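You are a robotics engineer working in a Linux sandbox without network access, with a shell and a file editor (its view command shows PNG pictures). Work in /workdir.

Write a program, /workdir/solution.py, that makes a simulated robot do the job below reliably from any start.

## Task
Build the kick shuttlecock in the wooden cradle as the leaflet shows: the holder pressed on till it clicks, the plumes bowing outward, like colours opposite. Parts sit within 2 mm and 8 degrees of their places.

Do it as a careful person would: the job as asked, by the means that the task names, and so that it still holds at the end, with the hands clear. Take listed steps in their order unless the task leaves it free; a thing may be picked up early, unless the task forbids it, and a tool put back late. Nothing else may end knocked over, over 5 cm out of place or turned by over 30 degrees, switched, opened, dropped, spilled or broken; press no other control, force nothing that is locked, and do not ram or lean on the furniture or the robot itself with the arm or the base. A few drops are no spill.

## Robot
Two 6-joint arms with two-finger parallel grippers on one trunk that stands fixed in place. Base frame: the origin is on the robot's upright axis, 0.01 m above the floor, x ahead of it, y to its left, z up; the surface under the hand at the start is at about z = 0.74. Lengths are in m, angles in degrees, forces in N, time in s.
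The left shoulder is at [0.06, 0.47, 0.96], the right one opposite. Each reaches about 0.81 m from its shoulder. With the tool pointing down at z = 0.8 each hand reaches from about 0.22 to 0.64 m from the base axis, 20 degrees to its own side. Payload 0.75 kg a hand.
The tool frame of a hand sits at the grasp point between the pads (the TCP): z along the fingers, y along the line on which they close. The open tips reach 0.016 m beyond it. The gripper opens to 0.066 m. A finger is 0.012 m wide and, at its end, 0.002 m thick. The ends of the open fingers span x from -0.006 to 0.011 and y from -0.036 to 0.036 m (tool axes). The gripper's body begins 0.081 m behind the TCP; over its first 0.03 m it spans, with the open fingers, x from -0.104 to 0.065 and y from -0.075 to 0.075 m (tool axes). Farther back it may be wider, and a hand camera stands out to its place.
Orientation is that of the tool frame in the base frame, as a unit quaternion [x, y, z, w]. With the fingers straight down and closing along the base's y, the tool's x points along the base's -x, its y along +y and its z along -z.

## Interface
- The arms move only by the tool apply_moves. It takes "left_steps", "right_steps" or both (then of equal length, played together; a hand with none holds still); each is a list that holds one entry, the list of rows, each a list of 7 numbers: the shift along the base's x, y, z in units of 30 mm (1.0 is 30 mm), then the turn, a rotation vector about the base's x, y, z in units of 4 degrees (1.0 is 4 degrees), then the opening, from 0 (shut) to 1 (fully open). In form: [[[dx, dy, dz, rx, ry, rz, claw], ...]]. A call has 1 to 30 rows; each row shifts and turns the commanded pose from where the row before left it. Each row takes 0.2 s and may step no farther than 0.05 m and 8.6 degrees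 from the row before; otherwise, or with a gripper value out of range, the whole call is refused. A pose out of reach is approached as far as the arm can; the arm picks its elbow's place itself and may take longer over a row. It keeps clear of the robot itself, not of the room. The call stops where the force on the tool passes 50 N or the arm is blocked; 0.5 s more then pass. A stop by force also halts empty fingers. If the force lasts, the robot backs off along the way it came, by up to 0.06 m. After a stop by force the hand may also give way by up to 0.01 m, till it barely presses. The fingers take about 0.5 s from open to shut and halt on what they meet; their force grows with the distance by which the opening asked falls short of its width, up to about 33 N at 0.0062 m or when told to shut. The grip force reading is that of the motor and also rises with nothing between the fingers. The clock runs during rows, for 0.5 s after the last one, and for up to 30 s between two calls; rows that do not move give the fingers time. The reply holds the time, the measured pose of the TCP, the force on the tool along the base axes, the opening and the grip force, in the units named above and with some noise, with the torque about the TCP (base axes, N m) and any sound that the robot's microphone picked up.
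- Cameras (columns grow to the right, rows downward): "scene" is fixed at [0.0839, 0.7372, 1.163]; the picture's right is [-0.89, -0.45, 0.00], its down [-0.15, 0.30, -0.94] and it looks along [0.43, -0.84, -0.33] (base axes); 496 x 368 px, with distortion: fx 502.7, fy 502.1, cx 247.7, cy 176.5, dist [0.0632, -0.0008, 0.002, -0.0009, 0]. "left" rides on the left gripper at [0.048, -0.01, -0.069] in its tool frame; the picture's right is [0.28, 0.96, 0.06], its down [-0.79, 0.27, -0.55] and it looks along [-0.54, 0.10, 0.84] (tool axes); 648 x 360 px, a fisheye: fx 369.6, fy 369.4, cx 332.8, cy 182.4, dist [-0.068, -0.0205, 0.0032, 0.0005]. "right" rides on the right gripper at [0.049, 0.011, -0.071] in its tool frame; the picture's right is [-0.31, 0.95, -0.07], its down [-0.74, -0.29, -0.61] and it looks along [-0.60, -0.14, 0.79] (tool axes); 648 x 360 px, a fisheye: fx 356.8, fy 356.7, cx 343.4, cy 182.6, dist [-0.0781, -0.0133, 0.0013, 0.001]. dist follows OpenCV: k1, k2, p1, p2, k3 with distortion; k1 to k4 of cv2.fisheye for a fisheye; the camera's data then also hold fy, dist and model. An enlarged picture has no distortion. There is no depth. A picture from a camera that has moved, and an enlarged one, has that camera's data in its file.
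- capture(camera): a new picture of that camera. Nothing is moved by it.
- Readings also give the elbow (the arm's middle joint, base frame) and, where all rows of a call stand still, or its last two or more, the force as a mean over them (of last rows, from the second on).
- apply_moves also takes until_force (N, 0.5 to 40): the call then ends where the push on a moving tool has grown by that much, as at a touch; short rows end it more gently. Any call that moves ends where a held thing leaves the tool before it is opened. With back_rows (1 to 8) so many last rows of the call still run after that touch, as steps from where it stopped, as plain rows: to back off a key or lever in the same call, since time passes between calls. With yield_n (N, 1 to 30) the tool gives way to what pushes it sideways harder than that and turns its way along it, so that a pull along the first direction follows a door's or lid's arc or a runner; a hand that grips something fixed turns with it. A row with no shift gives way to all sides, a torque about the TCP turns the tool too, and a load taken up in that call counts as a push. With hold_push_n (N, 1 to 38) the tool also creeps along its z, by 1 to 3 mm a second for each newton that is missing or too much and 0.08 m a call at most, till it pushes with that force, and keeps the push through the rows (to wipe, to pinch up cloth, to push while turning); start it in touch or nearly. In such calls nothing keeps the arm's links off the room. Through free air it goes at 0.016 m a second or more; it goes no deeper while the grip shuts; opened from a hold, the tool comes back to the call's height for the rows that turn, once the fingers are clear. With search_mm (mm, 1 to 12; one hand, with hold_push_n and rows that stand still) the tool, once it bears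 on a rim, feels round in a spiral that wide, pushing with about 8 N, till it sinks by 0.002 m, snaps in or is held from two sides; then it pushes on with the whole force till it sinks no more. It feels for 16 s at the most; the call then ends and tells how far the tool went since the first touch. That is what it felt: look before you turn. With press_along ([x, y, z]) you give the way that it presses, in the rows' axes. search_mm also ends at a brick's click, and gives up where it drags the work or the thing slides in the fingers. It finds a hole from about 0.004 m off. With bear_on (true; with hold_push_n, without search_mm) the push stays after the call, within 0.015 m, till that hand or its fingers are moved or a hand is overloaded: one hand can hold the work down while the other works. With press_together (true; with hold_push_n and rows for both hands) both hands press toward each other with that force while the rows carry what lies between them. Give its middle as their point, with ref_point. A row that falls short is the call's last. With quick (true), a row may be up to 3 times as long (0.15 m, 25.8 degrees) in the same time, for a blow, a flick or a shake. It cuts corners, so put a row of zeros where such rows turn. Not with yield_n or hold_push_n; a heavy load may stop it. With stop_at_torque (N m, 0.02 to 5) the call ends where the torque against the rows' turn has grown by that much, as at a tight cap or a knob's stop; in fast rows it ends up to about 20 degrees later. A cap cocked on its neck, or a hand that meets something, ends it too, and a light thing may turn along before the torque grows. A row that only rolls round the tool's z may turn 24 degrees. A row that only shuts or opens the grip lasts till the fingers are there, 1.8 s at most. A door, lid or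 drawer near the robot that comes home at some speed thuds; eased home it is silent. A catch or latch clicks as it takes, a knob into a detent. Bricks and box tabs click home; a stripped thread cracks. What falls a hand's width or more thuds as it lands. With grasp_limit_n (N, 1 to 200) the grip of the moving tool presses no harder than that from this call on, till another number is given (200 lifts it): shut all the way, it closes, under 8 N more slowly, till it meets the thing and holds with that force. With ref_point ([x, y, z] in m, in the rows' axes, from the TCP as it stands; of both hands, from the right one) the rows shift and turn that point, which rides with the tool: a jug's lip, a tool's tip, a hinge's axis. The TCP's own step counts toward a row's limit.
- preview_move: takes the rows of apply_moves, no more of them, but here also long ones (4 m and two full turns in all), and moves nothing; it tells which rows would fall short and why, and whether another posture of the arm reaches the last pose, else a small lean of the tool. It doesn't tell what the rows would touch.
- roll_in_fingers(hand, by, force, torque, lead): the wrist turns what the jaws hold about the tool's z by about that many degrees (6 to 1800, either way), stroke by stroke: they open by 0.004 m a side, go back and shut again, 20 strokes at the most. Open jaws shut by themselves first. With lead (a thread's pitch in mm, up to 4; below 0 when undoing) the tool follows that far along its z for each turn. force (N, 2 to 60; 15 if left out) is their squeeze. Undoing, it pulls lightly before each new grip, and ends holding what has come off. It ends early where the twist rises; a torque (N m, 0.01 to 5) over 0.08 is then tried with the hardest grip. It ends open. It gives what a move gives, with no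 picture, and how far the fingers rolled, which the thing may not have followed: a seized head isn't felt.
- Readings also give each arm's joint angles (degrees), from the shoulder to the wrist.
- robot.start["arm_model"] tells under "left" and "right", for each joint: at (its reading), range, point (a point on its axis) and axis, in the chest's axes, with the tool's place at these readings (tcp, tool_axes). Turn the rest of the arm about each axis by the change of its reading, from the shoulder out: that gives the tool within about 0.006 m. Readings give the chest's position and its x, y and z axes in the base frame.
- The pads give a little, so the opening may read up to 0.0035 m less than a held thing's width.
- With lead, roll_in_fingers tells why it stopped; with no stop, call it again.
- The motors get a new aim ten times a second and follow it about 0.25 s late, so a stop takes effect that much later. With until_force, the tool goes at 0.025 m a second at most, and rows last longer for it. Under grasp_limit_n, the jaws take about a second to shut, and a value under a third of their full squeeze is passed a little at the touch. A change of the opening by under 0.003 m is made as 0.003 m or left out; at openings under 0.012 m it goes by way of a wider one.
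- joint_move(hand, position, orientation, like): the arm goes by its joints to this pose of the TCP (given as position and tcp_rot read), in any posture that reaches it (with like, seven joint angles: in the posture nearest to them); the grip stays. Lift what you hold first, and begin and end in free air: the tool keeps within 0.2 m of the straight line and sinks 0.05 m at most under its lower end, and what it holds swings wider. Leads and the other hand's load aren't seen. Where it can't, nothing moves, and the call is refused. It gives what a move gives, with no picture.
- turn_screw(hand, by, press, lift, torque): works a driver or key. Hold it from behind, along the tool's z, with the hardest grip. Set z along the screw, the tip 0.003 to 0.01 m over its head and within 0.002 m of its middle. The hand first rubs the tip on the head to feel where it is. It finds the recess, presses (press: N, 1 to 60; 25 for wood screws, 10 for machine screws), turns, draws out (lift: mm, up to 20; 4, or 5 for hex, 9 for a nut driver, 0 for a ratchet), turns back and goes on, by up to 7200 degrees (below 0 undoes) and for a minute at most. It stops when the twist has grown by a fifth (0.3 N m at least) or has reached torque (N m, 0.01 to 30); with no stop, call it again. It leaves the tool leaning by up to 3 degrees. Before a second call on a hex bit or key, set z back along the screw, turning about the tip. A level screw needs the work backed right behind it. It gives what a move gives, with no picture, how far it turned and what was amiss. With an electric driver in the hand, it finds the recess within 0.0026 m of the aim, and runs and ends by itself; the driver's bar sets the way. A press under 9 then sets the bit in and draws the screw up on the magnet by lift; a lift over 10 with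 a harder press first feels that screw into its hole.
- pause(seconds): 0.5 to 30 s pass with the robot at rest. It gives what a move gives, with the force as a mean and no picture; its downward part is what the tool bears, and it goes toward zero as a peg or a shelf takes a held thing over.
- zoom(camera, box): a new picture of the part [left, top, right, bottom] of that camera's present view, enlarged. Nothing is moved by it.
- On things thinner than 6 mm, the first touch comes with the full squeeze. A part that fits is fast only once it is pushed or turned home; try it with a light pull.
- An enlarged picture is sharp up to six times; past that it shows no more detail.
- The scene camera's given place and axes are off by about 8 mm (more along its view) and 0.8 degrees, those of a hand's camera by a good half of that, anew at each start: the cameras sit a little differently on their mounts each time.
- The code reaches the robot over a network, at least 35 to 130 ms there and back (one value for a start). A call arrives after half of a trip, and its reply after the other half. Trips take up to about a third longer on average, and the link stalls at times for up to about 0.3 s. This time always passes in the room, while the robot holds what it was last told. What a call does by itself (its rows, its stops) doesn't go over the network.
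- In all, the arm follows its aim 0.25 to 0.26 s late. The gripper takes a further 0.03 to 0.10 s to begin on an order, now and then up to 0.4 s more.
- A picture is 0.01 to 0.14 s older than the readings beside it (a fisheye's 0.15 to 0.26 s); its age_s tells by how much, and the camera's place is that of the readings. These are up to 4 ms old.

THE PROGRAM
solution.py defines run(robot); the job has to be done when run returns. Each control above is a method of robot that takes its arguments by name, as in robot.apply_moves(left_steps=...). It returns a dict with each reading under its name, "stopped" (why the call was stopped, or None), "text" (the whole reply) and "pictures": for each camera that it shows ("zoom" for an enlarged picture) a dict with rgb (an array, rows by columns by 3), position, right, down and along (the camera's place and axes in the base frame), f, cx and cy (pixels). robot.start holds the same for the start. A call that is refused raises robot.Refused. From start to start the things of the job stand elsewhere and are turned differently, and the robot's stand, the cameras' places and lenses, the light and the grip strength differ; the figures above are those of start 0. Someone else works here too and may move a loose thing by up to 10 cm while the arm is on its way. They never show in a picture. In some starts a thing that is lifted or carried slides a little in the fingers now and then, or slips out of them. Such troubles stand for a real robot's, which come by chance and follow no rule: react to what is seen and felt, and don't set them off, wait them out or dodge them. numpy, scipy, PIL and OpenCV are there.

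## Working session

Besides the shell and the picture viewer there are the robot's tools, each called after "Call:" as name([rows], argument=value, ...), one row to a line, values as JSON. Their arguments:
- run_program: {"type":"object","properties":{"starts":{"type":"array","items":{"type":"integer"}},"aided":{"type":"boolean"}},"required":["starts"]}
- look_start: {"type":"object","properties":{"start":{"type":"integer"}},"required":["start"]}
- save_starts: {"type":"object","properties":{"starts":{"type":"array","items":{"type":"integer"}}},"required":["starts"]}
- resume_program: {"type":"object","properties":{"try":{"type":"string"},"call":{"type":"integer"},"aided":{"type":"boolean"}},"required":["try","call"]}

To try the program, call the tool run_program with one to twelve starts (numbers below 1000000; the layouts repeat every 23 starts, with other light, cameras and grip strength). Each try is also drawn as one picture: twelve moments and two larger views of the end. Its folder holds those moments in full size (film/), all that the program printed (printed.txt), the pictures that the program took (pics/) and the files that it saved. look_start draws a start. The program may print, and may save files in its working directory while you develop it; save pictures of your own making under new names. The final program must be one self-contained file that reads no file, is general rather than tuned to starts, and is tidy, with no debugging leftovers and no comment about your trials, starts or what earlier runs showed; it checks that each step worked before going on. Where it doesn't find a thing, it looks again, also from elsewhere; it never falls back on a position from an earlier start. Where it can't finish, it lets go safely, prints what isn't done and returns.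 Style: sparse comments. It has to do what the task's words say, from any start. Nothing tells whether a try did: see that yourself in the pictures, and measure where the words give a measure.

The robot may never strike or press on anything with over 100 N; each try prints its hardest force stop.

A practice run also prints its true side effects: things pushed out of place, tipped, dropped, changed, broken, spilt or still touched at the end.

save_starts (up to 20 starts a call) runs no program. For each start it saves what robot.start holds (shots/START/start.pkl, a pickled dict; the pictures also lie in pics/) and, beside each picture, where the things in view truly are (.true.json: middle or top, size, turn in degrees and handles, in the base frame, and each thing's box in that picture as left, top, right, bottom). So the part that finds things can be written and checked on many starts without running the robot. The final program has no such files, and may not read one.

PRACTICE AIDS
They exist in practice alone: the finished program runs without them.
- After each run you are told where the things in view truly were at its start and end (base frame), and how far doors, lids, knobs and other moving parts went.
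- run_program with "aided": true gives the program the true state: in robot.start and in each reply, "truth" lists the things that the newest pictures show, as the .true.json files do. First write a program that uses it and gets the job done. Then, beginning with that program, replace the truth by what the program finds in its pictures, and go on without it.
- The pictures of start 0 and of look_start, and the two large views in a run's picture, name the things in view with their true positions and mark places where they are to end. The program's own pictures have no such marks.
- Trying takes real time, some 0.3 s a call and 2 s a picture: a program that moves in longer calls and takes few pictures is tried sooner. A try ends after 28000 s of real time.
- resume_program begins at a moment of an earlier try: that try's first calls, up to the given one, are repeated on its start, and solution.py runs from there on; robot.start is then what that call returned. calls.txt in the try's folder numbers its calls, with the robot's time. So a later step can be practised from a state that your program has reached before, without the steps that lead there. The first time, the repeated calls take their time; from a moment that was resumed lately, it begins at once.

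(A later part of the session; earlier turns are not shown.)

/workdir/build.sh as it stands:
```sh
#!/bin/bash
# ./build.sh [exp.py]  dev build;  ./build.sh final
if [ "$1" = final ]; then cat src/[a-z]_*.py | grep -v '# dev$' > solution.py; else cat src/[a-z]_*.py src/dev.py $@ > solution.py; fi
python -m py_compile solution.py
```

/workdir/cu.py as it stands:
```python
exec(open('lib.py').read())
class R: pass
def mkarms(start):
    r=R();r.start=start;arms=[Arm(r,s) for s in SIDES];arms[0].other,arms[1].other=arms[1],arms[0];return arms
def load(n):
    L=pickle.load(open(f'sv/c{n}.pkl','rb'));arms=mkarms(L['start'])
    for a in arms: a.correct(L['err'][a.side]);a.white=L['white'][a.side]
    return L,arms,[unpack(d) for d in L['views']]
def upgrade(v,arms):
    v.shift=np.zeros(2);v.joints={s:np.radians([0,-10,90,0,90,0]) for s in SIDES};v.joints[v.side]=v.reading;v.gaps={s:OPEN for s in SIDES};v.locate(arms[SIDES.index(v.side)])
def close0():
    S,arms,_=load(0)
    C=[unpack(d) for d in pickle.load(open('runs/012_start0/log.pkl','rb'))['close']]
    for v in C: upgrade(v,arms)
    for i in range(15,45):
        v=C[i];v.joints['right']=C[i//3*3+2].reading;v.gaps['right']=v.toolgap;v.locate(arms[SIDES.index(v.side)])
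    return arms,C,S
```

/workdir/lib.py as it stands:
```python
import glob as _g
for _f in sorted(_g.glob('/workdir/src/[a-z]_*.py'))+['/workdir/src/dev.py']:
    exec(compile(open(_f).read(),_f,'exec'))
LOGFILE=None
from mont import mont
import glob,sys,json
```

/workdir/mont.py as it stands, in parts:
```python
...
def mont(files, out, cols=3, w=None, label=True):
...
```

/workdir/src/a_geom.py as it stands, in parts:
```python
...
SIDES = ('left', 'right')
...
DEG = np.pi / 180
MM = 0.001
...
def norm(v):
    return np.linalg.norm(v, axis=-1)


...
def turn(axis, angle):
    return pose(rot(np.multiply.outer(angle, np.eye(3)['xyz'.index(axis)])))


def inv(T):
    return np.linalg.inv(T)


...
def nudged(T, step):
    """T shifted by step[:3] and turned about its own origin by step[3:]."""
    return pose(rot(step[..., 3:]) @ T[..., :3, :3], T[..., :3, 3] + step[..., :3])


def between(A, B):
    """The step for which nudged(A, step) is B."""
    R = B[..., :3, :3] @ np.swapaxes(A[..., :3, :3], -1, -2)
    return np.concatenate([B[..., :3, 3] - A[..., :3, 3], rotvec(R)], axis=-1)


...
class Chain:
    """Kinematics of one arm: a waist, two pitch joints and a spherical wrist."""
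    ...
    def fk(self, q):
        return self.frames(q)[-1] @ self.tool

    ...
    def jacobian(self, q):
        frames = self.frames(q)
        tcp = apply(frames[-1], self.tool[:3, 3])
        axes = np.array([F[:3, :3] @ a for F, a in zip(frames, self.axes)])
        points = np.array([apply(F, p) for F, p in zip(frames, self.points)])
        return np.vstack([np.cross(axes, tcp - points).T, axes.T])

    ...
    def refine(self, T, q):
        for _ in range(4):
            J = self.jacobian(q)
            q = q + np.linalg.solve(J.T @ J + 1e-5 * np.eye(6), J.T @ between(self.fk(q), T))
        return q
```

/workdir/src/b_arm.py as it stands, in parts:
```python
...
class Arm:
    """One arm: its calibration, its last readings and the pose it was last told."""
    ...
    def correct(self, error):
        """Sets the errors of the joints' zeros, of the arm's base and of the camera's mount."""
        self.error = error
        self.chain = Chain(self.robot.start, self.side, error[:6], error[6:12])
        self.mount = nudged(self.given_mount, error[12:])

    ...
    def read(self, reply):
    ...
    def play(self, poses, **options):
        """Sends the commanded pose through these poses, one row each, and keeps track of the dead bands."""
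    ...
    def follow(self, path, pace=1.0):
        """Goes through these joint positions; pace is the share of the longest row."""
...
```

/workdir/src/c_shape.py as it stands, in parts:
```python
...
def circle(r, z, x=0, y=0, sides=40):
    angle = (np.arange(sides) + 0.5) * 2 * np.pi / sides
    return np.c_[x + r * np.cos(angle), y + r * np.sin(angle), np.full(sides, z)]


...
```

Call:
run_program(starts=[0,2], aided=true)

```text
start 0: the program ran to its end; ended at 617 s after 530 calls; force stops 0; side effects: none; picture: runs/018_start0/film.png
truly, at the start (base frame, m): rubber foot middle [0.358, -0.084, 0.753], turned -109.0 degrees; steel washer middle [0.487, 0.064, 0.758], turned -73.0 degrees; red disc middle [0.418, 0.065, 0.759], turned 81.0 degrees; yellow disc middle [0.556, 0.064, 0.759], turned -72.0 degrees; pink plume middle [0.586, -0.059, 0.743], turned 7.0 degrees; green plume middle [0.415, 0.192, 0.743], turned 28.0 degrees; pink plume middle [0.646, -0.075, 0.743], turned -14.0 degrees; green plume middle [0.669, -0.19, 0.743], turned 123.0 degrees; feather holder middle [0.274, -0.198, 0.753], turned 111.0 degrees; peg board middle [0.493, 0.065, 0.752], turned -90.0 degrees; feather block middle [0.504, -0.173, 0.751], turned -110.0 degrees; tension disc middle [0.533, 0.152, 0.76], turned 95.0 degrees; tension disc middle [0.527, 0.215, 0.76], turned 95.0 degrees; tension buffer middle [0.602, 0.159, 0.754], turned 95.0 degrees; brass pillar middle [0.596, 0.222, 0.762], turned 95.0 degrees; parts board middle [0.604, 0.191, 0.753], turned -85.0 degrees
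truly, at the end (base frame, m): rubber foot middle [0.358, -0.084, 0.753], turned -109.0 degrees; steel washer middle [0.487, 0.064, 0.758], turned -73.0 degrees; red disc middle [0.418, 0.065, 0.759], turned 81.0 degrees; yellow disc middle [0.556, 0.064, 0.759], turned -72.0 degrees; pink plume middle [0.586, -0.059, 0.743], turned 7.0 degrees; green plume middle [0.415, 0.192, 0.743], turned 28.0 degrees; pink plume middle [0.646, -0.075, 0.743], turned -14.0 degrees; green plume middle [0.669, -0.19, 0.743], turned 123.0 degrees; feather holder middle [0.274, -0.198, 0.753], turned 111.0 degrees; peg board middle [0.493, 0.065, 0.752], turned -90.0 degrees; feather block middle [0.504, -0.173, 0.751], turned -110.0 degrees; tension disc middle [0.533, 0.152, 0.76], turned 95.0 degrees; tension buffer middle [0.602, 0.159, 0.754], turned 95.0 degrees; thread guide middle [0.677, 0.166, 0.778], turned 95.0 degrees; tension disc middle [0.527, 0.215, 0.76], turned 95.0 degrees; parts board middle [0.604, 0.191, 0.753], turned -85.0 degrees

start 2: the program ran to its end; ended at 608 s after 527 calls; force stops 0; side effects: none; picture: runs/018_start2/film.png
truly, at the start (base frame, m): rubber foot middle [0.503, 0.018, 0.762], turned -94.0 degrees; steel washer middle [0.465, 0.093, 0.768], turned 125.0 degrees; red disc middle [0.398, 0.092, 0.768], turned 106.0 degrees; yellow disc middle [0.533, 0.095, 0.768], turned 99.0 degrees; pink plume middle [0.586, -0.189, 0.755], turned 61.0 degrees; green plume middle [0.265, -0.129, 0.755], turned 133.0 degrees; pink plume middle [0.34, 0.03, 0.755], turned -150.0 degrees; green plume middle [0.49, -0.072, 0.755], turned 81.0 degrees; feather holder middle [0.3, 0.106, 0.762], turned 52.0 degrees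; feather block middle [0.398, -0.156, 0.76], turned -98.0 degrees; peg board middle [0.471, 0.093, 0.761], turned -89.0 degrees; tension disc middle [0.567, 0.215, 0.769], turned 95.0 degrees; tension disc middle [0.562, 0.276, 0.769], turned 95.0 degrees; tension buffer middle [0.634, 0.221, 0.764], turned 95.0 degrees; brass pillar middle [0.629, 0.282, 0.773], turned 95.0 degrees; parts board middle [0.636, 0.252, 0.762], turned -85.0 degrees
truly, at the end (base frame, m): rubber foot middle [0.503, 0.018, 0.762], turned -94.0 degrees; steel washer middle [0.465, 0.093, 0.768], turned 125.0 degrees; red disc middle [0.398, 0.092, 0.768], turned 106.0 degrees; yellow disc middle [0.533, 0.095, 0.768], turned 99.0 degrees; pink plume middle [0.586, -0.189, 0.755], turned 61.0 degrees; green plume middle [0.265, -0.129, 0.755], turned 133.0 degrees; pink plume middle [0.34, 0.03, 0.755], turned -150.0 degrees; green plume middle [0.49, -0.072, 0.755], turned 81.0 degrees; feather holder middle [0.3, 0.106, 0.762], turned 52.0 degrees; peg board middle [0.471, 0.093, 0.761], turned -89.0 degrees; feather block middle [0.398, -0.156, 0.76], turned -98.0 degrees; tension disc middle [0.567, 0.215, 0.769], turned 95.0 degrees; tension buffer middle [0.634, 0.221, 0.764], turned 95.0 degrees; leaflet middle [0.84, -0.081, 0.893], turned -91.0 degrees; thread guide middle [0.705, 0.227, 0.787], turned 95.0 degrees; tension disc middle [0.562, 0.276, 0.769], turned 95.0 degrees
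```

```bash
cd /workdir && for n in 0 2; do cut -d' ' -f2- runs/018_start$n/log.txt | tr '\n' '|' | sed 's/|up/\nup/g;s/|band/\nband/g'; echo; done
```

```text
[ 0.53 -0.    0.91] [ 0.39 -0.37 -0.85] [-0.12  0.63 -2.47  1.23  1.26 -1.07]
up [-0.03 -0.1   5.97]|in 2.4/-5.7 0.5/-2.4 0.7/-0.0 0.9/-0.0 0.1/0.1 ang 0.7|fix 0.4/-1.9 1.1/2.0 1.1/2.2 0.6/-1.2 0.7/-1.3 0.5/-0.8 0.2/-1.2 0.4/-1.4 ang 1.0|fix 0.7/-0.9 0.7/-0.9 0.8/1.9 0.4/1.2 0.7/1.7 0.7/1.7 1.2/-2.8 1.2/-2.9 ang 1.0|dn 1.4/-1.5 1.8/-1.3 1.0/-0.2 0.9/-1.3 0.9/-1.2 0.6/-0.9 0.7/-0.5 1.1/-0.5 ang 0.3|dn 2.4/2.6 1.5/1.9 0.1/0.4 ang 0.3
up [-0.42 -1.59 -0.04]|in 2.0/1.4 0.9/1.5 1.4/1.6 0.7/1.6 0.3/-0.1 0.0/-0.3 ang 0.2|fix 1.2/-0.7 0.5/-1.7 0.8/-1.9 0.8/-1.9 0.3/1.5 0.3/1.6 0.7/2.0 0.4/1.6 ang 0.3|fix 0.2/1.7 0.5/2.0 0.4/1.5 0.4/1.5 0.4/1.5 0.8/1.5 1.0/1.5 1.4/-0.4 ang 0.2|dn 0.2/-0.9 0.4/0.0 0.4/0.0 0.4/0.0 0.4/0.0 1.1/3.1 1.0/3.0 0.5/-1.4 ang 0.4|dn 0.7/0.8 2.1/1.5 1.1/-1.7 0.6/-1.5 0.4/-1.8 0.9/-2.0 0.9/-2.0 1.2/-2.1 ang 0.2
up [-0.45  1.26  0.66]|in 1.4/-4.1 0.9/1.3 1.0/1.1 0.5/0.6 0.5/-1.1 0.5/-1.8 0.5/-1.8 0.2/0.9 ang 0.5|fix 0.4/-1.6 0.4/-1.6 0.4/0.8 0.9/0.5 1.2/1.4 0.5/1.1 0.3/-0.5 0.5/0.2 ang 0.4|fix 0.9/0.3 0.7/0.8 0.5/-0.0 0.3/-1.5 1.0/-1.2 0.6/-1.8 0.7/-1.0 0.8/-1.2 ang 0.4|dn 1.4/2.5 1.0/2.3 0.5/-0.4 0.5/-0.5 0.5/-0.5 0.6/-0.2 0.6/-0.2 0.6/-0.1 ang 0.5|dn 1.4/-3.2 0.8/0.5 0.8/0.4 0.7/0.3 0.7/0.8 0.3/0.6 0.3/0.6 0.3/0.6 ang 0.4
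up [ 0.26 -0.46  4.74]|in 2.4/-7.6 1.3/3.1 1.2/3.1 1.5/3.4 0.7/1.1 0.9/-1.8 0.7/-3.3 0.7/-2.0 ang 0.9|fix 0.7/-0.1 0.6/2.1 1.3/1.3 0.3/0.7 0.0/0.6 ang 0.8|fix 0.3/0.5 0.6/0.2 0.6/0.2 0.7/0.2 1.2/0.7 0.6/0.8 0.6/0.8 0.6/0.8 ang 0.9|dn 1.1/-2.0 0.5/-0.0 0.5/-0.0 0.5/-0.0 0.5/-0.0 0.6/-0.0 0.6/-0.0 0.6/-0.0 ang 0.9|dn 0.8/-0.1 0.9/1.9 0.2/-0.3 ang 1.0
band [0.31 0.75 0.5  0.17 0.14 0.3 ] [0.2  0.71 0.3  0.07 0.08 0.15]|[0.4  0.2  0.98] [-0.04 -0.34 -0.94] [ 0.36 -0.08  0.09  0.44 -0.18 -0.02]
up [-0.1  -0.11  0.72]|in 1.2/-1.0 0.3/0.1 0.3/0.1 0.3/0.1 1.0/-0.9 0.8/-0.9 0.9/-1.1 1.7/-1.0 ang 0.7|fix 0.4/0.2 0.4/0.2 0.4/0.2 0.5/0.2 0.5/0.2 0.4/0.2 0.5/0.2 0.5/0.2 ang 1.2|fix 0.5/-0.0 0.3/-0.0 0.2/0.2 ang 0.9|dn 1.0/-0.0 0.3/0.1 ang 0.6|dn 0.8/0.2 0.7/0.7 0.3/1.1 0.6/1.2 0.4/-0.0 0.5/-0.0 0.7/-0.1 0.6/-0.2 ang 0.7
up [-0.91  0.65 -2.15]|in 0.4/0.1 0.6/0.6 1.8/2.7 1.2/2.2 0.2/0.4 ang 1.1|fix 1.1/-0.6 0.2/-0.3 ang 1.3|fix 0.3/-0.3 0.3/-0.3 0.3/-0.4 0.3/-0.4 0.3/-0.4 0.3/-0.4 0.3/-0.4 0.3/-0.4 ang 1.3|dn 0.8/-1.6 0.8/0.9 0.1/1.6 0.9/0.7 0.3/-0.2 0.3/-0.2 0.3/-0.2 0.2/-0.2 ang 0.9|dn 0.5/0.0 0.5/0.5 0.2/0.9 0.2/0.9 0.7/0.6 0.8/1.7 1.0/-0.7 1.0/-1.1 ang 0.9
up [-1.92 -0.39 -0.2 ]|in 1.3/-0.8 1.0/0.1 1.1/0.2 1.1/1.0 1.9/0.8 2.0/-0.3 0.3/-0.3 0.4/-0.4 ang 0.5|fix 1.8/-2.2 0.5/1.0 0.8/1.0 0.5/1.0 0.1/1.0 0.2/1.1 1.2/0.4 0.2/1.0 ang 0.3|fix 0.4/0.2 0.2/0.0 ang 0.7|dn 1.2/-0.8 0.4/0.6 0.6/0.5 0.5/0.5 0.5/0.5 0.5/0.5 0.7/0.4 0.1/1.0 ang 0.3|dn 0.2/-1.4 0.9/0.7 0.8/1.1 0.4/1.2 0.1/-0.4 ang 0.3
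up [0.38 1.36 0.5 ]|in 1.0/-3.3 0.8/1.4 0.7/1.4 1.2/0.7 0.1/-0.7 0.1/-0.7 0.1/-0.7 0.4/-0.7 ang 0.2|fix 0.9/0.2 0.7/-0.2 1.0/1.6 1.0/1.5 0.2/-0.5 ang 0.4|fix 0.9/-1.1 0.9/-2.2 1.3/-2.0 0.1/1.1 0.5/0.7 0.6/1.2 1.1/1.1 0.4/0.2 ang 0.3|dn 1.2/-0.8 0.6/-0.2 0.6/-0.1 0.7/-0.2 0.8/0.7 0.1/0.2 ang 0.6|dn 0.7/0.9 1.4/0.5 0.5/0.7 0.6/0.8 0.2/0.8 0.2/0.8 0.2/0.8 0.2/0.8 ang 1.0
band [0.23 0.62 0.37 0.18 0.07 0.46] [0.2  0.55 0.3  0.07 0.08 0.15]|[ 0.56 -0.08  0.93] [ 0.61  0.14 -0.78] [ 0.09 -0.86 -0.09 -0.8  -1.37 -0.09]
up [-1.45  2.51  0.58]|in 1.8/-1.9 0.7/-0.2 0.2/-0.2 ang 0.5|fix 0.8/-0.6 1.1/0.1 0.5/1.2 0.6/1.1 1.0/1.4 1.1/-0.5 0.2/-0.3 ang 1.2|fix 0.2/0.2 ang 0.8|dn 0.7/-1.9 0.3/-0.1 0.3/-0.1 0.3/-0.1 0.3/-0.1 0.3/-0.1 0.3/-0.1 0.3/-0.1 ang 1.1|dn 0.3/-0.0 ang 1.6
up [ 0.81 -1.76 -0.69]|in 0.7/-3.1 0.8/2.6 1.9/-0.6 0.6/-0.2 0.3/0.0 0.9/0.3 0.7/-0.1 0.6/0.2 ang 0.9|fix 1.8/-2.9 1.0/-1.9 0.6/0.3 0.5/0.5 0.4/0.6 0.4/0.6 0.4/0.6 0.4/0.6 ang 0.9|fix 0.2/1.5 0.3/1.6 0.8/1.2 0.6/1.8 1.3/2.7 0.4/-0.5 0.5/-0.5 0.5/-0.5 ang 1.1|dn 1.0/-1.4 0.9/-0.4 0.9/-0.4 0.6/-0.4 0.4/-0.3 0.1/-0.1 ang 0.7|dn 1.3/0.8 1.2/1.7 0.9/2.1 1.4/1.2 0.4/-0.4 0.4/-0.1 0.4/-0.1 1.0/-1.9 ang 0.8
up [ 0.07 -1.52 -2.7 ]|in 1.7/-5.7 1.0/1.6 0.7/1.3 0.0/-0.2 ang 1.2|fix 0.1/0.2 ang 1.3|fix 0.5/0.9 0.6/-0.8 0.4/-0.6 0.2/-0.4 ang 1.4|dn 1.4/-2.4 1.3/0.0 0.7/2.2 1.6/2.7 0.6/-1.1 0.6/-0.8 0.6/-0.9 0.4/-0.3 ang 1.0|dn 0.2/-0.6 0.5/-0.8 0.5/-0.8 0.5/0.1 0.6/2.1 0.5/1.9 0.7/-0.8 0.4/-1.0 ang 0.8
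up [-0.94 -1.05  2.87]|in 0.7/-2.6 0.4/-0.6 0.5/-0.5 0.6/0.6 0.1/0.0 ang 0.2|fix 1.4/-0.8 1.9/-0.8 1.0/0.2 0.8/0.5 1.1/0.2 1.1/-0.2 0.8/0.5 0.9/0.6 ang 0.2|fix 0.5/0.5 0.5/0.6 0.5/0.6 1.4/1.1 1.2/-0.2 0.3/-0.4 0.6/0.1 0.6/0.1 ang 0.2|dn 1.0/-0.2 1.4/-0.0 1.2/1.0 0.7/1.6 0.3/1.8 1.0/2.2 1.0/1.5 1.4/0.0 ang 0.5|dn 1.2/-5.2 1.0/-1.3 0.8/0.2 0.6/-1.7 0.2/-1.2 0.2/-1.2 0.4/-0.7 0.4/-0.7 ang 0.5
band [0.23 0.88 0.48 0.11 0.06 0.29] [0.2  0.67 0.3  0.07 0.08 0.15]|[ 0.54 -0.03  0.97] [ 0.02  0.91 -0.4 ] [ 0.66  0.95 -2.54  0.16  2.44 -0.33]
up [ 1.6  -0.28  1.22]|in 1.7/-3.8 1.0/-2.0 0.6/-1.1 0.8/2.0 1.4/2.6 0.4/2.0 0.4/-1.4 0.2/0.2 ang 0.9|fix 0.3/1.0 0.3/1.0 0.3/1.0 0.3/1.0 0.3/1.0 0.3/1.0 0.3/1.0 0.3/1.0 ang 1.6|fix 0.1/2.2 0.3/-0.4 0.3/-0.2 0.3/-0.2 0.9/-0.2 0.6/-0.4 0.2/0.5 ang 1.2|dn 0.1/1.7 0.6/1.7 0.8/-1.6 0.3/-1.8 0.9/-2.2 0.3/-0.5 0.4/0.6 0.1/0.0 ang 0.6|dn 0.9/-1.6 0.7/0.5 0.6/0.4 0.8/2.4 0.2/-0.3 ang 1.1
up [ 0.95 -0.12  0.61]|in 2.2/-7.3 1.9/-0.2 1.2/2.9 0.6/0.2 0.6/0.2 0.6/0.2 0.9/-0.0 1.1/-1.2 ang 0.8|fix 1.2/-0.6 0.1/2.1 0.8/3.2 1.6/-1.8 1.5/1.3 0.8/-0.6 0.6/0.1 0.8/-0.4 ang 0.7|fix 0.8/0.3 0.9/0.9 1.4/1.3 1.1/-1.8 2.1/2.1 0.7/0.1 0.8/-2.0 0.8/-2.8 ang 1.2|dn 0.0/-0.3 ang 0.2|dn 0.3/1.0 0.3/1.0 0.3/1.0 0.7/-0.4 0.3/-0.0 0.2/0.3 ang 0.9
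up [-0.04 -0.86  1.81]|in 1.3/-6.0 0.9/1.3 3.4/5.8 1.9/0.5 0.6/-0.1 0.1/-0.1 ang 0.7|fix 0.7/-0.7 0.3/0.8 0.2/0.8 0.2/0.8 0.2/0.6 0.2/0.6 0.5/-2.7 0.2/-1.7 ang 1.5|fix 0.9/0.7 2.9/5.6 0.7/-0.6 0.7/-0.6 0.7/-0.6 0.7/-0.5 0.7/-0.5 0.7/-0.5 ang 0.3|dn 0.5/-1.4 0.2/-0.1 ang 0.3|dn 1.5/-0.2 0.3/-0.2 0.5/-0.2 0.5/-0.2 1.3/-0.2 2.0/1.1 0.9/1.4 0.8/0.8 ang 0.5
up [-0.12  0.2   2.6 ]|in 1.1/-5.5 0.3/-0.3 ang 0.3|fix 0.1/0.1 ang 0.3|fix 0.8/0.9 1.0/2.3 0.7/0.9 0.4/1.3 0.5/1.0 1.1/-2.4 1.2/-1.6 0.9/0.8 ang 0.9|dn 0.2/0.6 0.1/0.6 ang 1.0|dn 1.0/1.2 1.7/1.1 2.4/0.3 1.4/-2.4 0.7/0.1 0.7/0.1 0.8/0.1 1.5/0.8 ang 1.2
band [0.27 0.92 0.51 0.17 0.17 0.26] [0.2  0.69 0.3  0.07 0.08 0.15]|
[0.53 0.   0.89] [ 0.29 -0.33 -0.9 ] [ 0.73 -1.77  0.87 -3.02 -1.74  2.42]
up [-2.07  0.13  0.66]|in 2.7/0.2 0.7/0.7 0.9/1.5 1.3/1.7 1.0/-1.0 1.2/-1.0 0.5/-1.0 0.4/-0.8 ang 0.6|fix 1.3/4.0 2.3/4.2 1.5/-6.9 0.2/-1.0 0.4/-0.5 1.1/0.0 0.9/0.4 0.4/-0.7 ang 0.3|fix 0.7/-0.9 0.9/-1.2 1.2/-1.3 1.2/-0.6 0.7/0.1 1.0/-0.4 0.6/-0.0 0.6/-0.0 ang 0.4|dn 0.5/1.0 0.4/1.4 0.2/1.9 0.4/-0.8 0.5/-0.8 0.3/-1.3 0.5/-2.3 1.0/-2.0 ang 0.1|dn 2.2/6.2 1.2/1.5 0.5/0.5 0.8/-2.1 1.4/-2.4 1.3/-1.9 0.6/1.0 0.7/1.0 ang 0.3
up [-0.55 -0.13  1.73]|in 1.7/0.6 0.1/0.6 ang 0.9|fix 0.6/0.2 0.7/1.6 1.2/1.8 1.2/0.4 0.9/0.2 0.6/-2.1 0.6/-2.4 1.4/-0.1 ang 1.1|fix 0.2/1.4 1.0/2.3 0.4/2.1 0.4/2.1 0.3/2.2 0.2/2.7 0.2/2.7 0.2/2.7 ang 0.9|dn  ang 0.9|dn 0.4/-0.8 0.4/-0.7 0.4/-0.7 1.5/3.4 0.8/3.9 1.9/-4.9 0.4/-0.0 0.4/-0.1 ang 0.3
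up [ -1.9    1.32 -10.4 ]|in 1.7/1.4 1.8/2.2 0.9/-0.8 0.7/-0.9 0.5/-0.3 0.6/-0.3 0.6/-0.3 0.6/-0.3 ang 1.0|fix 1.3/0.2 0.5/0.2 0.5/0.2 0.5/0.2 0.5/0.2 0.5/0.2 0.5/0.2 0.5/0.2 ang 0.8|fix 0.3/0.2 0.3/0.2 0.3/0.2 0.3/0.2 0.3/0.2 0.3/0.2 0.3/0.2 0.3/0.2 ang 0.8|dn 0.6/-0.5 0.6/-0.5 0.6/1.0 0.6/1.7 0.6/1.1 0.7/0.0 0.7/0.0 0.7/0.4 ang 0.9|dn 1.5/-3.3 0.7/-0.5 0.7/-0.5 0.4/0.6 0.4/1.2 0.7/1.4 0.7/0.9 0.7/0.8 ang 0.9
up [-1.28 -0.1   2.58]|in 1.2/-1.6 1.2/-2.5 0.6/1.5 1.3/1.7 1.3/1.0 0.4/-0.5 0.4/-0.5 0.4/-0.5 ang 0.7|fix 0.3/-2.7 0.9/-1.3 0.5/1.1 0.4/1.1 0.3/1.0 0.0/0.9 0.3/0.0 ang 0.3|fix 0.8/-0.3 0.3/-0.3 0.4/-0.2 0.4/-0.2 0.8/-0.1 1.0/-0.1 0.4/0.1 0.4/0.1 ang 0.4|dn 1.6/-0.2 0.7/1.7 1.4/1.9 1.1/1.9 0.5/-1.1 1.1/-2.4 0.4/1.3 0.4/1.3 ang 0.6|dn 0.2/0.0 ang 0.8
band [0.26 0.75 0.52 0.07 0.1  0.24] [0.2  0.71 0.3  0.07 0.08 0.15]|[0.39 0.21 0.97] [-0.11 -0.3  -0.95] [-0.32  0.04 -0.57 -0.13  0.27 -0.43]
up [ 0.55 -1.47  2.32]|in 1.8/-3.3 0.9/-0.1 0.3/0.3 0.3/0.3 0.3/0.3 0.4/0.3 1.5/1.5 0.6/0.1 ang 0.6|fix 0.8/-2.0 0.4/0.3 1.0/0.5 0.5/0.7 0.6/0.7 0.6/0.7 0.6/1.2 0.4/1.3 ang 0.4|fix 0.5/1.3 0.4/1.3 0.3/1.2 0.3/1.2 0.3/1.2 0.3/1.2 0.3/1.2 0.3/1.2 ang 0.3|dn 0.6/-0.2 1.1/-0.1 0.6/-0.0 0.9/0.4 0.5/0.7 0.5/0.6 0.5/0.7 0.4/0.7 ang 0.1|dn 0.3/-0.2 0.3/-0.1 0.5/-0.1 0.2/0.6 ang 0.4
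up [-0.29 -0.77  0.16]|in 1.2/-1.4 1.4/0.7 0.4/0.9 0.3/-0.1 0.3/-0.1 0.3/-0.1 0.3/-0.1 0.3/-0.1 ang 1.0|fix 0.7/-0.1 0.5/-0.2 0.2/-0.6 ang 1.0|fix 0.4/-0.8 0.7/-0.8 0.9/-0.1 0.5/-0.1 0.5/-0.1 0.5/0.8 0.4/0.8 0.4/0.8 ang 0.8|dn 0.2/-0.1 ang 0.6|dn 0.3/0.6 0.4/0.6 0.4/0.6 0.4/0.6 0.4/0.6 0.5/0.6 0.5/0.6 0.5/0.6 ang 0.3
up [-1.38 -0.48  0.46]|in 0.8/-2.1 0.5/-0.8 0.7/1.2 1.7/1.3 0.6/0.8 0.4/0.2 0.2/-0.3 ang 0.7|fix 0.3/-0.7 0.4/-0.5 0.4/-0.5 0.5/0.4 0.4/0.8 0.2/0.7 0.4/0.1 0.6/0.4 ang 0.3|fix 0.6/0.3 0.2/-0.7 0.6/0.4 0.6/0.8 0.6/0.8 0.7/0.7 0.8/0.8 0.6/0.8 ang 0.4|dn 1.1/-1.0 0.4/0.4 0.4/0.4 0.4/0.4 0.4/0.4 0.4/0.4 0.4/0.4 0.6/0.3 ang 0.6|dn 0.5/-0.1 0.6/-0.1 0.8/-0.1 0.1/-0.2 ang 0.6
up [-0.19  0.89 -0.03]|in 1.0/-1.3 1.0/-1.0 0.3/0.0 ang 1.0|fix 0.7/0.2 0.5/0.3 0.6/0.3 0.2/-0.5 ang 1.0|fix 0.9/-0.1 0.5/-0.0 0.5/-0.0 0.5/-0.0 0.5/-0.0 0.5/-0.0 0.5/-0.0 0.5/-0.0 ang 1.2|dn 0.5/-0.6 0.5/-0.6 0.4/-0.4 1.2/1.6 0.6/1.4 0.5/1.4 0.1/1.5 0.1/1.5 ang 1.5|dn 0.2/-0.0 ang 1.3
band [0.26 0.49 0.42 0.09 0.31 0.25] [0.2  0.55 0.3  0.07 0.08 0.15]|[ 0.55 -0.06  0.94] [ 0.64  0.18 -0.74] [-0.31  0.62 -2.11 -1.03  1.84  1.62]
up [-2.84  2.99  0.12]|in 1.9/0.3 0.9/1.3 0.2/-0.4 ang 0.6|fix 0.4/0.6 0.4/0.1 0.5/0.5 0.6/0.6 1.7/0.9 1.0/1.2 1.0/1.2 1.2/1.1 ang 0.5|fix 0.5/-0.6 0.5/-0.6 0.4/-0.9 1.0/-1.2 0.6/-1.0 0.6/-0.5 0.6/-0.5 0.6/-0.6 ang 0.5|dn 0.6/-1.6 0.5/-0.8 0.5/-0.8 1.1/2.4 0.9/1.7 0.8/0.4 1.2/-0.4 0.7/-0.2 ang 0.8|dn 0.5/-2.7 0.9/-0.9 0.9/-1.6 0.2/-1.2 0.5/-0.8 0.6/-1.2 0.3/-0.7 0.7/1.3 ang 0.8
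up [ 0.02 -0.41 -1.45]|in 2.5/-3.6 0.6/0.2 1.4/0.7 1.2/1.9 0.7/0.6 1.1/-0.7 0.5/0.0 0.6/0.0 ang 0.5|fix 0.2/-1.5 0.4/-0.1 0.2/-0.1 ang 0.3|fix 0.2/0.6 ang 0.6|dn 0.5/-0.3 0.4/0.9 0.3/0.9 0.3/0.9 0.3/0.9 0.3/0.9 0.4/1.2 0.3/1.2 ang 0.3|dn 0.8/0.2 0.5/0.2 0.5/-0.2 0.4/-0.2 0.4/0.1 0.4/0.1 0.9/-1.0 0.9/-0.6 ang 0.6
up [ 0.23 -0.02  4.5 ]|in 0.5/-2.9 0.2/-0.8 0.2/-0.9 0.3/0.1 0.4/0.1 0.4/0.1 0.4/0.1 0.4/0.1 ang 1.0|fix 1.1/0.6 0.2/0.5 ang 0.5|fix 0.7/0.5 0.8/-0.0 1.2/0.0 1.3/0.1 0.4/0.3 0.3/0.0 0.4/-0.5 0.3/-0.4 ang 0.9|dn 0.9/-2.1 0.5/0.5 0.5/0.5 0.9/0.5 0.0/0.1 ang 0.8|dn 0.4/0.9 0.2/1.3 0.5/1.7 0.8/-0.9 1.4/-1.9 1.0/-2.3 0.6/-0.4 0.8/0.7 ang 1.1
up [-1.1   0.37  1.77]|in 0.6/-2.1 0.2/-0.3 ang 0.2|fix 0.9/-0.1 1.5/-0.2 0.7/-0.4 0.3/-0.7 0.9/1.6 0.9/1.5 0.9/1.5 0.8/0.8 ang 0.8|fix 1.5/0.1 0.7/0.1 0.7/-0.0 0.7/-0.2 0.5/-1.0 0.3/-1.0 0.3/-1.0 0.2/-1.0 ang 0.4|dn 0.3/-0.6 0.5/-0.8 0.3/0.2 0.3/0.2 0.4/0.4 0.8/1.0 0.7/0.8 0.6/-0.8 ang 0.8|dn 1.2/-5.6 0.7/1.5 0.8/0.3 0.3/0.8 0.6/1.0 0.3/-0.1 0.3/-0.1 0.7/-1.3 ang 0.3
band [0.26 0.82 0.6  0.12 0.2  0.23] [0.2  0.67 0.3  0.07 0.08 0.15]|[ 0.51 -0.01  0.96] [-0.06  0.89 -0.46] [-0.04 -0.69 -0.23  1.17 -0.5  -1.1 ]
up [-0.47  0.1   1.62]|in 1.2/1.8 0.4/0.1 0.3/0.1 0.8/0.4 1.4/0.7 1.5/-0.6 1.7/0.0 0.6/0.1 ang 0.7|fix 1.4/-1.7 0.5/-0.3 0.1/0.8 0.3/0.4 0.3/0.4 0.3/0.4 0.3/0.4 1.2/0.3 ang 1.5|fix 1.0/-1.0 0.6/-1.0 0.1/-0.8 0.1/-0.7 ang 0.1|dn 0.2/-0.5 ang 0.5|dn 0.5/-1.1 0.4/-0.6 0.3/1.0 0.3/1.0 0.3/1.0 0.3/1.0 0.3/1.0 0.3/1.0 ang 1.6
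up [-0.76 -0.63 -2.52]|in 0.5/-3.7 0.3/-0.2 0.4/0.1 0.3/1.2 0.7/1.4 0.8/0.9 0.2/-0.4 ang 0.4|fix 0.7/-1.2 0.6/-0.1 0.6/-0.1 0.8/0.0 0.7/-0.0 0.2/0.3 ang 0.5|fix 0.4/-0.1 0.1/0.2 ang 1.0|dn 0.1/-0.7 ang 0.7|dn 0.4/0.3 0.9/0.9 1.0/0.7 0.8/1.6 0.5/-0.7 0.3/-0.8 0.4/-0.9 0.8/2.8 ang 1.5
up [0.42 0.4  4.38]|in 3.4/-5.6 1.8/1.6 3.8/3.6 1.7/-0.3 3.1/-2.2 0.7/-0.1 0.7/-2.4 0.8/-0.4 ang 1.3|fix 0.5/-0.8 0.1/1.9 0.7/-0.2 0.5/-0.5 0.6/-0.5 1.2/0.3 1.2/0.3 0.6/0.8 ang 1.7|fix 0.7/0.8 0.9/0.6 0.8/-1.2 0.4/-0.9 0.2/-0.6 0.3/-0.3 0.3/-0.3 0.1/1.1 ang 0.4|dn 0.3/0.4 0.4/0.7 0.1/0.2 ang 0.7|dn 0.5/-0.2 0.5/-0.2 0.5/-0.2 0.2/0.5 ang 1.2
up [ 0.01 -1.32 -1.03]|in 0.6/-0.3 0.9/0.8 1.3/1.3 1.3/0.3 0.6/-0.1 0.5/-0.3 0.8/-0.5 1.5/-0.6 ang 1.3|fix 0.4/-1.0 0.4/2.0 0.7/1.7 0.8/-1.8 0.4/-1.3 0.4/-1.3 0.4/-0.8 0.4/-0.5 ang 0.9|fix  ang 0.9|dn 1.4/2.8 0.9/0.4 0.7/-0.5 0.5/-0.6 0.2/-0.8 0.2/-0.8 1.3/-1.1 0.5/2.9 ang 1.4|dn 0.3/-0.4 0.3/-0.5 0.3/-0.5 0.3/-0.5 0.9/1.6 0.5/0.9 0.5/0.9 0.3/-1.1 ang 1.5
band [0.33 0.86 0.34 0.19 0.06 0.2 ] [0.2  0.7  0.3  0.07 0.08 0.15]|
```

```bash
cd /workdir && cat > t16.py <<'E'
exec(open('cu.py').read())
C={0:[[-0.12,0.63,-2.47,1.23,1.26,-1.07],[0.36,-0.08,0.09,0.44,-0.18,-0.02],[0.09,-0.86,-0.09,-0.8,-1.37,-0.09],[0.66,0.95,-2.54,0.16,2.44,-0.33]],
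2:[[0.73,-1.77,0.87,-3.02,-1.74,2.42],[-0.32,0.04,-0.57,-0.13,0.27,-0.43],[-0.31,0.62,-2.11,-1.03,1.84,1.62],[-0.04,-0.69,-0.23,1.17,-0.5,-1.1]]}
Q=np.radians([[45,50,45,0,55,0],[30,10,95,20,70,40],[45,38,65,-30,45,90],[30,45,60,70,60,-20]])
U=np.repeat([MM,DEG],3)
for n in (0,2):
  L=pickle.load(open(f'sv/c{n}.pkl','rb'));arms=mkarms(L['start'])
  for k in range(4):
    a=arms[k//2];a.correct(L['err'][a.side]);f=a.chain.fk(a.nominal.q0);T=a.chain.fk(Q[k]);qr=Q[k]-np.radians(C[n][k])
    N=nudged(a.nominal.tool,between(f,T))
    print(n,a.side,'true-frame',between(T,a.chain.fk(qr))/U,'nominal',between(N,a.nominal.fk(qr))/U,a.error[:6]/DEG)
E
python t16.py
```

```text
0 left true-frame [-1.65  4.39 -7.67  0.86 -0.06  0.64] nominal [ -0.71   3.52 -11.44   0.38   1.66  -0.26] [ 0.18  0.17 -0.45 -0.25 -2.17  0.88]
0 left true-frame [ 2.06  3.39 -0.64  0.44 -0.06  0.21] nominal [-0.98 -0.01 -0.92 -0.05  0.07  0.31] [ 0.18  0.17 -0.45 -0.25 -2.17  0.88]
0 right true-frame [ -2.99  -4.09 -13.22  -1.     2.    -0.96] nominal [ -3.62  -0.12 -12.46  -1.05   0.35   0.2 ] [-0.69  0.38 -0.44  1.85 -0.96 -0.64]
0 right true-frame [ 7.21 -9.4  -7.27 -1.08  0.65 -2.98] nominal [  0.24  -2.11 -11.81  -0.59   1.37  -0.58] [-0.69  0.38 -0.44  1.85 -0.96 -0.64]
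2 left true-frame [ -3.45   2.58 -17.12   0.46   3.2   -1.16] nominal [ -2.3    2.51 -12.71   0.35   1.68  -0.32] [-0.18  0.27 -0.23 -0.79  1.66  0.79]
2 left true-frame [-3.11 -1.25 -2.54  0.09  0.42  0.21] nominal [-0.22 -0.06 -0.98  0.29  0.22  0.37] [-0.18  0.27 -0.23 -0.79  1.66  0.79]
2 right true-frame [-7.52  3.62 -6.38 -0.13  0.55  2.17] nominal [-4.36  0.42 -9.2  -0.92  0.41  0.35] [ 0.65  0.51 -0.05 -1.08 -1.34 -5.83]
2 right true-frame [ -2.75  -1.7  -12.09  -1.48   1.42   0.31] nominal [-0.28 -0.7  -8.27  0.26  1.1  -0.62] [ 0.65  0.51 -0.05 -1.08 -1.34 -5.83]
```

```bash
cd /workdir && cat > t16.py <<'E'
exec(open('cu.py').read())
L=pickle.load(open(f'sv/c0.pkl','rb'));a=mkarms(L['start'])[1]
D=np.load('runs/017_start0/D.npy')/DEG
lead=(D[:,0]-D[:,2])[1:];mv=np.diff(D[:,2],axis=0);st=np.diff(D[:,0],axis=0);q=D[1:,2]-D[:,2].mean(0)
print('q - joint reading',(D[:,2]-D[:,3]).mean(0),(D[:,2]-D[:,3]).std(0))
ims=[]
for j in range(6):
    m=(abs(mv[:,j])>.15)&(mv[:,j]*st[:,j]>0)
    X=np.c_[np.ones(len(q)),np.sign(mv[:,j]),mv[:,j],q[:,:3],np.arange(len(q))/260]
    c=np.linalg.lstsq(X[m],lead[m,j],rcond=None)[0];r=lead[:,j]-X[:,3:]@c[3:]-c[0];print(j,c,(lead[m,j]-X[m]@c).std().round(3))
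    im=np.full((400,600,3),255,np.uint8)
    k=250 if j in(1,2) else 500
    for g in np.arange(-12,13)*.1: cv2.line(im,(int(300+g*k),0),(int(300+g*k),400),(220,220,220) if g else (0,0,0));cv2.line(im,(0,int(200+g*k)),(600,int(200+g*k)),(220,220,220) if g else (0,0,0))
    for i,(x,y) in enumerate(zip(r+mv[:,j],mv[:,j])): cv2.circle(im,(int(300+k*x),int(200-k*y)),2,(255,0,0) if (i+1)%40<20 else (0,0,255),-1)
    ims.append(im)
mont(ims,'v/m.png',3)
E
python t16.py
```

```text
q - joint reading [ 0.01 -0.    0.01  0.    0.01  0.  ] [0.03 0.03 0.03 0.02 0.03 0.02]
0 [ 0.27  0.28 -0.08 -0.   -0.01 -0.   -0.  ] 0.049
1 [-0.44  0.82  0.05  0.03  0.02  0.02 -0.04] 0.094
2 [-1.3   0.47 -0.09 -0.04 -0.05 -0.04 -0.06] 0.182
3 [-1.12  0.09 -0.01  0.03 -0.02 -0.02  0.01] 0.044
4 [0.67 0.1  0.   0.04 0.03 0.02 0.03] 0.116
5 [ 1.07  0.27  0.01 -0.02  0.04  0.03 -0.02] 0.065
```

View /workdir/v/m.png

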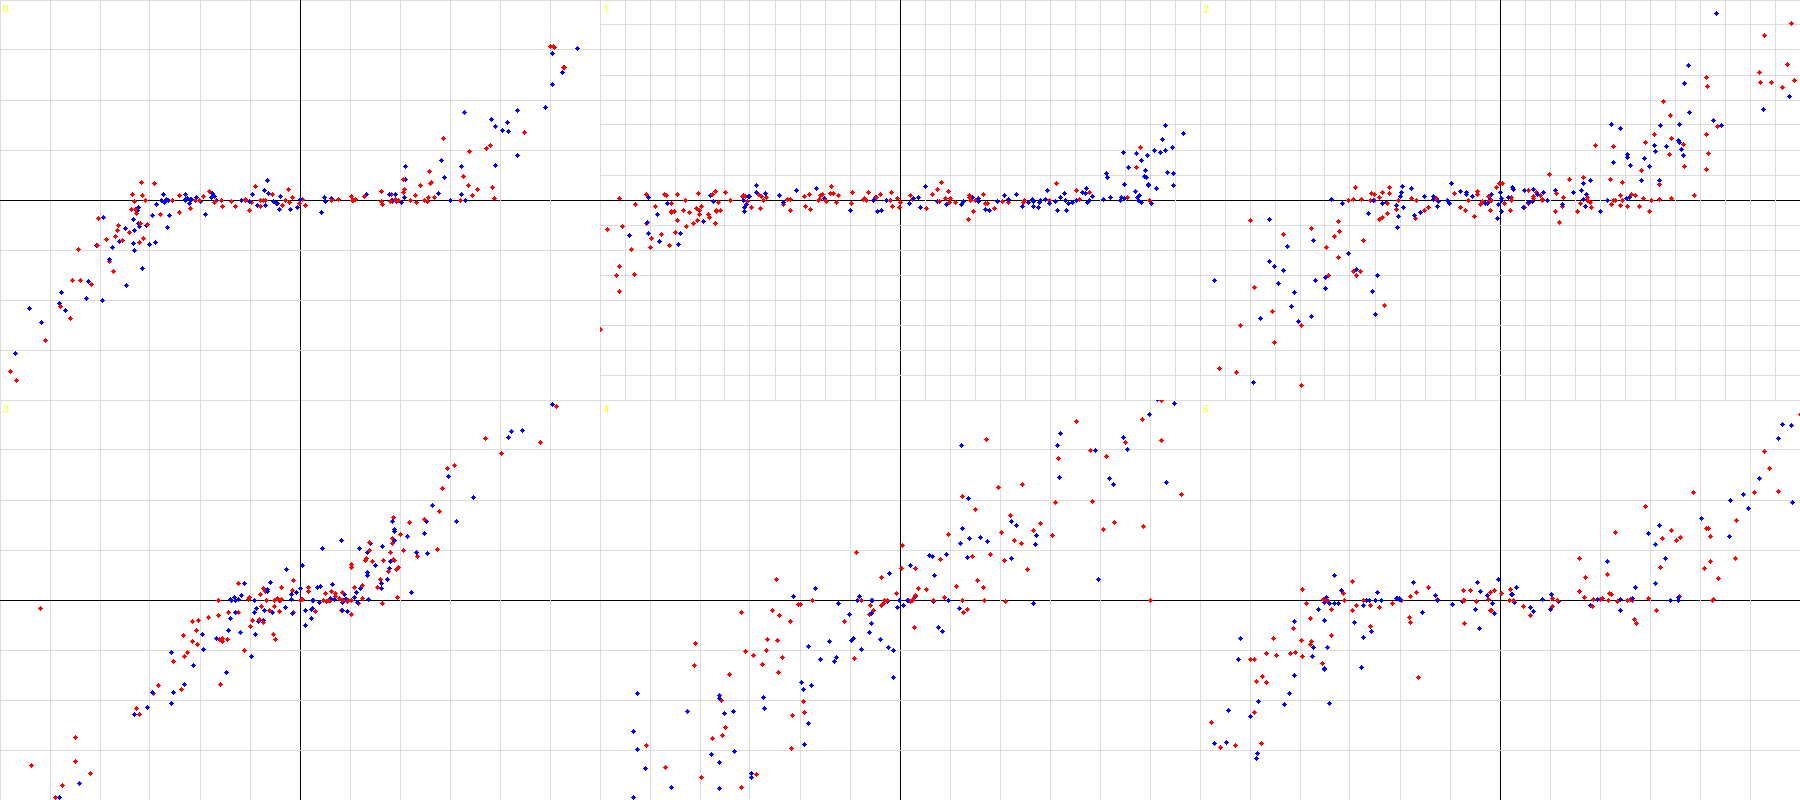

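```bash
cd /workdir && cat > t16.py <<'E'
exec(open('cu.py').read())
L=pickle.load(open(f'sv/c0.pkl','rb'));a=mkarms(L['start'])[1]
D=np.load('runs/017_start0/D.npy');P=a.chain.fk(D[:,0])[:,:3,3]/MM;Ji=inv(a.chain.jacobian(D[:,0].mean(0)))[:,:3]*MM/DEG;D=D/DEG
lead=(D[:,0]-D[:,2])[1:];mv=np.diff(D[:,2],axis=0);st=np.diff(D[:,0],axis=0);q=D[1:,2]-D[:,2].mean(0);dP=np.diff(P,axis=0);P=P[1:]
print(Ji);RR=[]
for j in range(6):
    m=(abs(mv[:,j])>.1)&(mv[:,j]*st[:,j]>0)
    X=np.c_[np.ones(len(q)),np.sign(mv[:,j]),q[:,:3]]
    c=np.linalg.lstsq(X[m],lead[m,j],rcond=None)[0];r=(lead[:,j]-X@c);RR.append(np.where(m,r,np.nan));r=r[m]
    out=[]
    for x in P[m].T:
      Pe=1/np.arange(.3,5,.005);c=np.array([abs((np.exp(2j*np.pi*x/p)*r).mean())/r.std() for p in Pe]);out.append(f'{Pe[c.argmax()]:.3f}:{c.max():.2f}')
    print(j,m.sum(),out)
RR=np.array(RR);print(np.ma.corrcoef(np.ma.masked_invalid(RR)).data)
print('autocorr',[np.nanmean(RR[:,k:]*RR[:,:-k],1)/np.nanvar(RR,1) for k in (1,2,4,8)])
still=abs(mv).max(1)<.012
print('still',np.sort(norm(dP[still])).round(1));print('moved',np.sort(norm(dP[~still]))[:40].round(1))
E
python t16.py
```

```text
[[-0.07  0.07  0.  ]
 [ 0.18  0.19 -0.06]
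 [-0.35 -0.36 -0.08]
 [ 0.06 -0.05  0.  ]
 [ 0.16  0.17  0.14]
 [-0.1   0.1  -0.  ]]
0 84 ['0.241:0.32', '0.237:0.32', '0.257:0.25']
1 55 ['0.240:0.33', '0.318:0.34', '0.678:0.32']
2 99 ['0.380:0.26', '0.787:0.22', '0.258:0.31']
3 91 ['1.176:0.24', '0.295:0.24', '0.722:0.30']
4 160 ['0.870:0.21', '0.690:0.22', '0.370:0.21']
5 115 ['0.296:0.25', '0.368:0.26', '1.190:0.25']
[[ 1.   -0.29 -0.06 -0.22  0.05  0.31]
 [-0.29  1.   -0.66  0.32  0.69 -0.11]
 [-0.06 -0.66  1.    0.02 -0.82 -0.06]
 [-0.22  0.32  0.02  1.    0.06 -0.73]
 [ 0.05  0.69 -0.82  0.06  1.    0.05]
 [ 0.31 -0.11 -0.06 -0.73  0.05  1.  ]]
autocorr [array([0.16, 0.33, 0.17, 0.22, 0.22, 0.36]), array([-0.2 ,  0.15, -0.02, -0.13, -0.01,  0.07]), array([-0.19, -0.16, -0.33,  0.05, -0.09, -0.04]), array([ 0.09,  0.09, -0.28, -0.28,  0.04, -0.05])]
still [0.2 0.3 0.3 0.3 0.6 0.6 0.6 0.6 0.6 0.6 0.7 0.7 0.7 0.8 1.3 2.3]
moved [0.2 0.3 0.3 0.5 0.6 0.6 0.6 0.6 0.6 0.6 0.6 0.6 0.6 0.7 0.7 0.7 0.7 0.7 0.8 0.8 0.8 0.9 0.9 0.9 1.1 1.1 1.1 1.1 1.1 1.1 1.1 1.1 1.2 1.2 1.2 1.2 1.2 1.2 1.2 1.2]
```

```bash
cd /workdir && cat > exp/fric.py <<'E'
def run(robot):
    arms=[Arm(robot,s) for s in SIDES];arms[0].other,arms[1].other=arms[1],arms[0]
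    a=arms[1];arms[0].follow([np.radians([0,-10,90,0,90,0])])
    q=np.radians([45,48,55,0,45,0]);a.follow([q])
    rng=np.random.default_rng(0);D=[];qc=q.copy();way=np.ones(6)
    for k in range(240):
        way=np.where(rng.random(6)<.08,-way,way);way=np.where(abs(qc-q)>2.5*DEG,np.sign(q-qc),way)
        qc=qc+way*rng.choice([0,.06,.12,.25,.5,1],6,p=[.1,.25,.25,.2,.1,.1])*DEG
        T=a.chain.fk(qc);w=[.6,1.2,3][k//20%3]
        r=a.play([T,T@turn('z',w*DEG),T,T])
        D.append((a.chain.refine(a.command,q),a.q,a.q,np.radians(r['right_joint angles'])[Chain.USED],np.r_[a.force,r['right_torque']]))
    np.save('D.npy',np.array(D))
E
./build.sh exp/fric.py; cat > t16.py <<'E'
exec(open('cu.py').read())
D=np.load(sys.argv[1]+'/D.npy')/DEG
lead=(D[:,0]-D[:,2])[1:];mv=np.diff(D[:,2],axis=0);st=np.diff(D[:,0],axis=0);q=D[1:,2]-D[:,2].mean(0);g=np.arange(1,len(D))//20%3;RR=[]
for j in range(6):
    m=(abs(mv[:,j])>.1)&(mv[:,j]*st[:,j]>0)
    X=np.c_[np.ones(len(q)),np.sign(mv[:,j]),mv[:,j],q[:,:3],np.arange(len(q))/260]
    c=np.linalg.lstsq(X[m],lead[m,j],rcond=None)[0];r=lead[:,j]-X@c;print(j,c,np.array([r[m&(g==k)].std() for k in range(3)])*100);RR.append(np.where(m,r,np.nan))
RR=np.array(RR);print(np.ma.corrcoef(np.ma.masked_invalid(RR)).data)
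print('autocorr',[np.nanmean(RR[:,k:]*RR[:,:-k],1)/np.nanvar(RR,1) for k in (1,2,4,8)])
E
```

```text
(no output)
```

Call:
run_program(starts=[0], aided=true)

```text
start 0: the program ran to its end; ended at 347 s after 242 calls; force stops 0; side effects: none; picture: runs/019_start0/film.png
truly, at the start (base frame, m): rubber foot middle [0.358, -0.084, 0.753], turned -109.0 degrees; steel washer middle [0.487, 0.064, 0.758], turned -73.0 degrees; red disc middle [0.418, 0.065, 0.759], turned 81.0 degrees; yellow disc middle [0.556, 0.064, 0.759], turned -72.0 degrees; pink plume middle [0.586, -0.059, 0.743], turned 7.0 degrees; green plume middle [0.415, 0.192, 0.743], turned 28.0 degrees; pink plume middle [0.646, -0.075, 0.743], turned -14.0 degrees; green plume middle [0.669, -0.19, 0.743], turned 123.0 degrees; feather holder middle [0.274, -0.198, 0.753], turned 111.0 degrees; peg board middle [0.493, 0.065, 0.752], turned -90.0 degrees; feather block middle [0.504, -0.173, 0.751], turned -110.0 degrees; tension disc middle [0.533, 0.152, 0.76], turned 95.0 degrees; tension disc middle [0.527, 0.215, 0.76], turned 95.0 degrees; tension buffer middle [0.602, 0.159, 0.754], turned 95.0 degrees; brass pillar middle [0.596, 0.222, 0.762], turned 95.0 degrees; parts board middle [0.604, 0.191, 0.753], turned -85.0 degrees
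truly, at the end (base frame, m): rubber foot middle [0.358, -0.084, 0.753], turned -109.0 degrees; steel washer middle [0.487, 0.064, 0.758], turned -73.0 degrees; red disc middle [0.418, 0.065, 0.759], turned 81.0 degrees; yellow disc middle [0.556, 0.064, 0.759], turned -72.0 degrees; pink plume middle [0.586, -0.059, 0.743], turned 7.0 degrees; green plume middle [0.415, 0.192, 0.743], turned 28.0 degrees; pink plume middle [0.646, -0.075, 0.743], turned -14.0 degrees; green plume middle [0.669, -0.19, 0.743], turned 123.0 degrees; feather holder middle [0.274, -0.198, 0.753], turned 111.0 degrees; peg board middle [0.493, 0.065, 0.752], turned -90.0 degrees; tension disc middle [0.533, 0.152, 0.76], turned 95.0 degrees; feather block middle [0.504, -0.173, 0.751], turned -110.0 degrees; tension buffer middle [0.602, 0.159, 0.754], turned 95.0 degrees; parts board middle [0.604, 0.191, 0.753], turned -85.0 degrees; thread guide middle [0.677, 0.166, 0.778], turned 95.0 degrees; tension disc middle [0.527, 0.215, 0.76], turned 95.0 degrees
```

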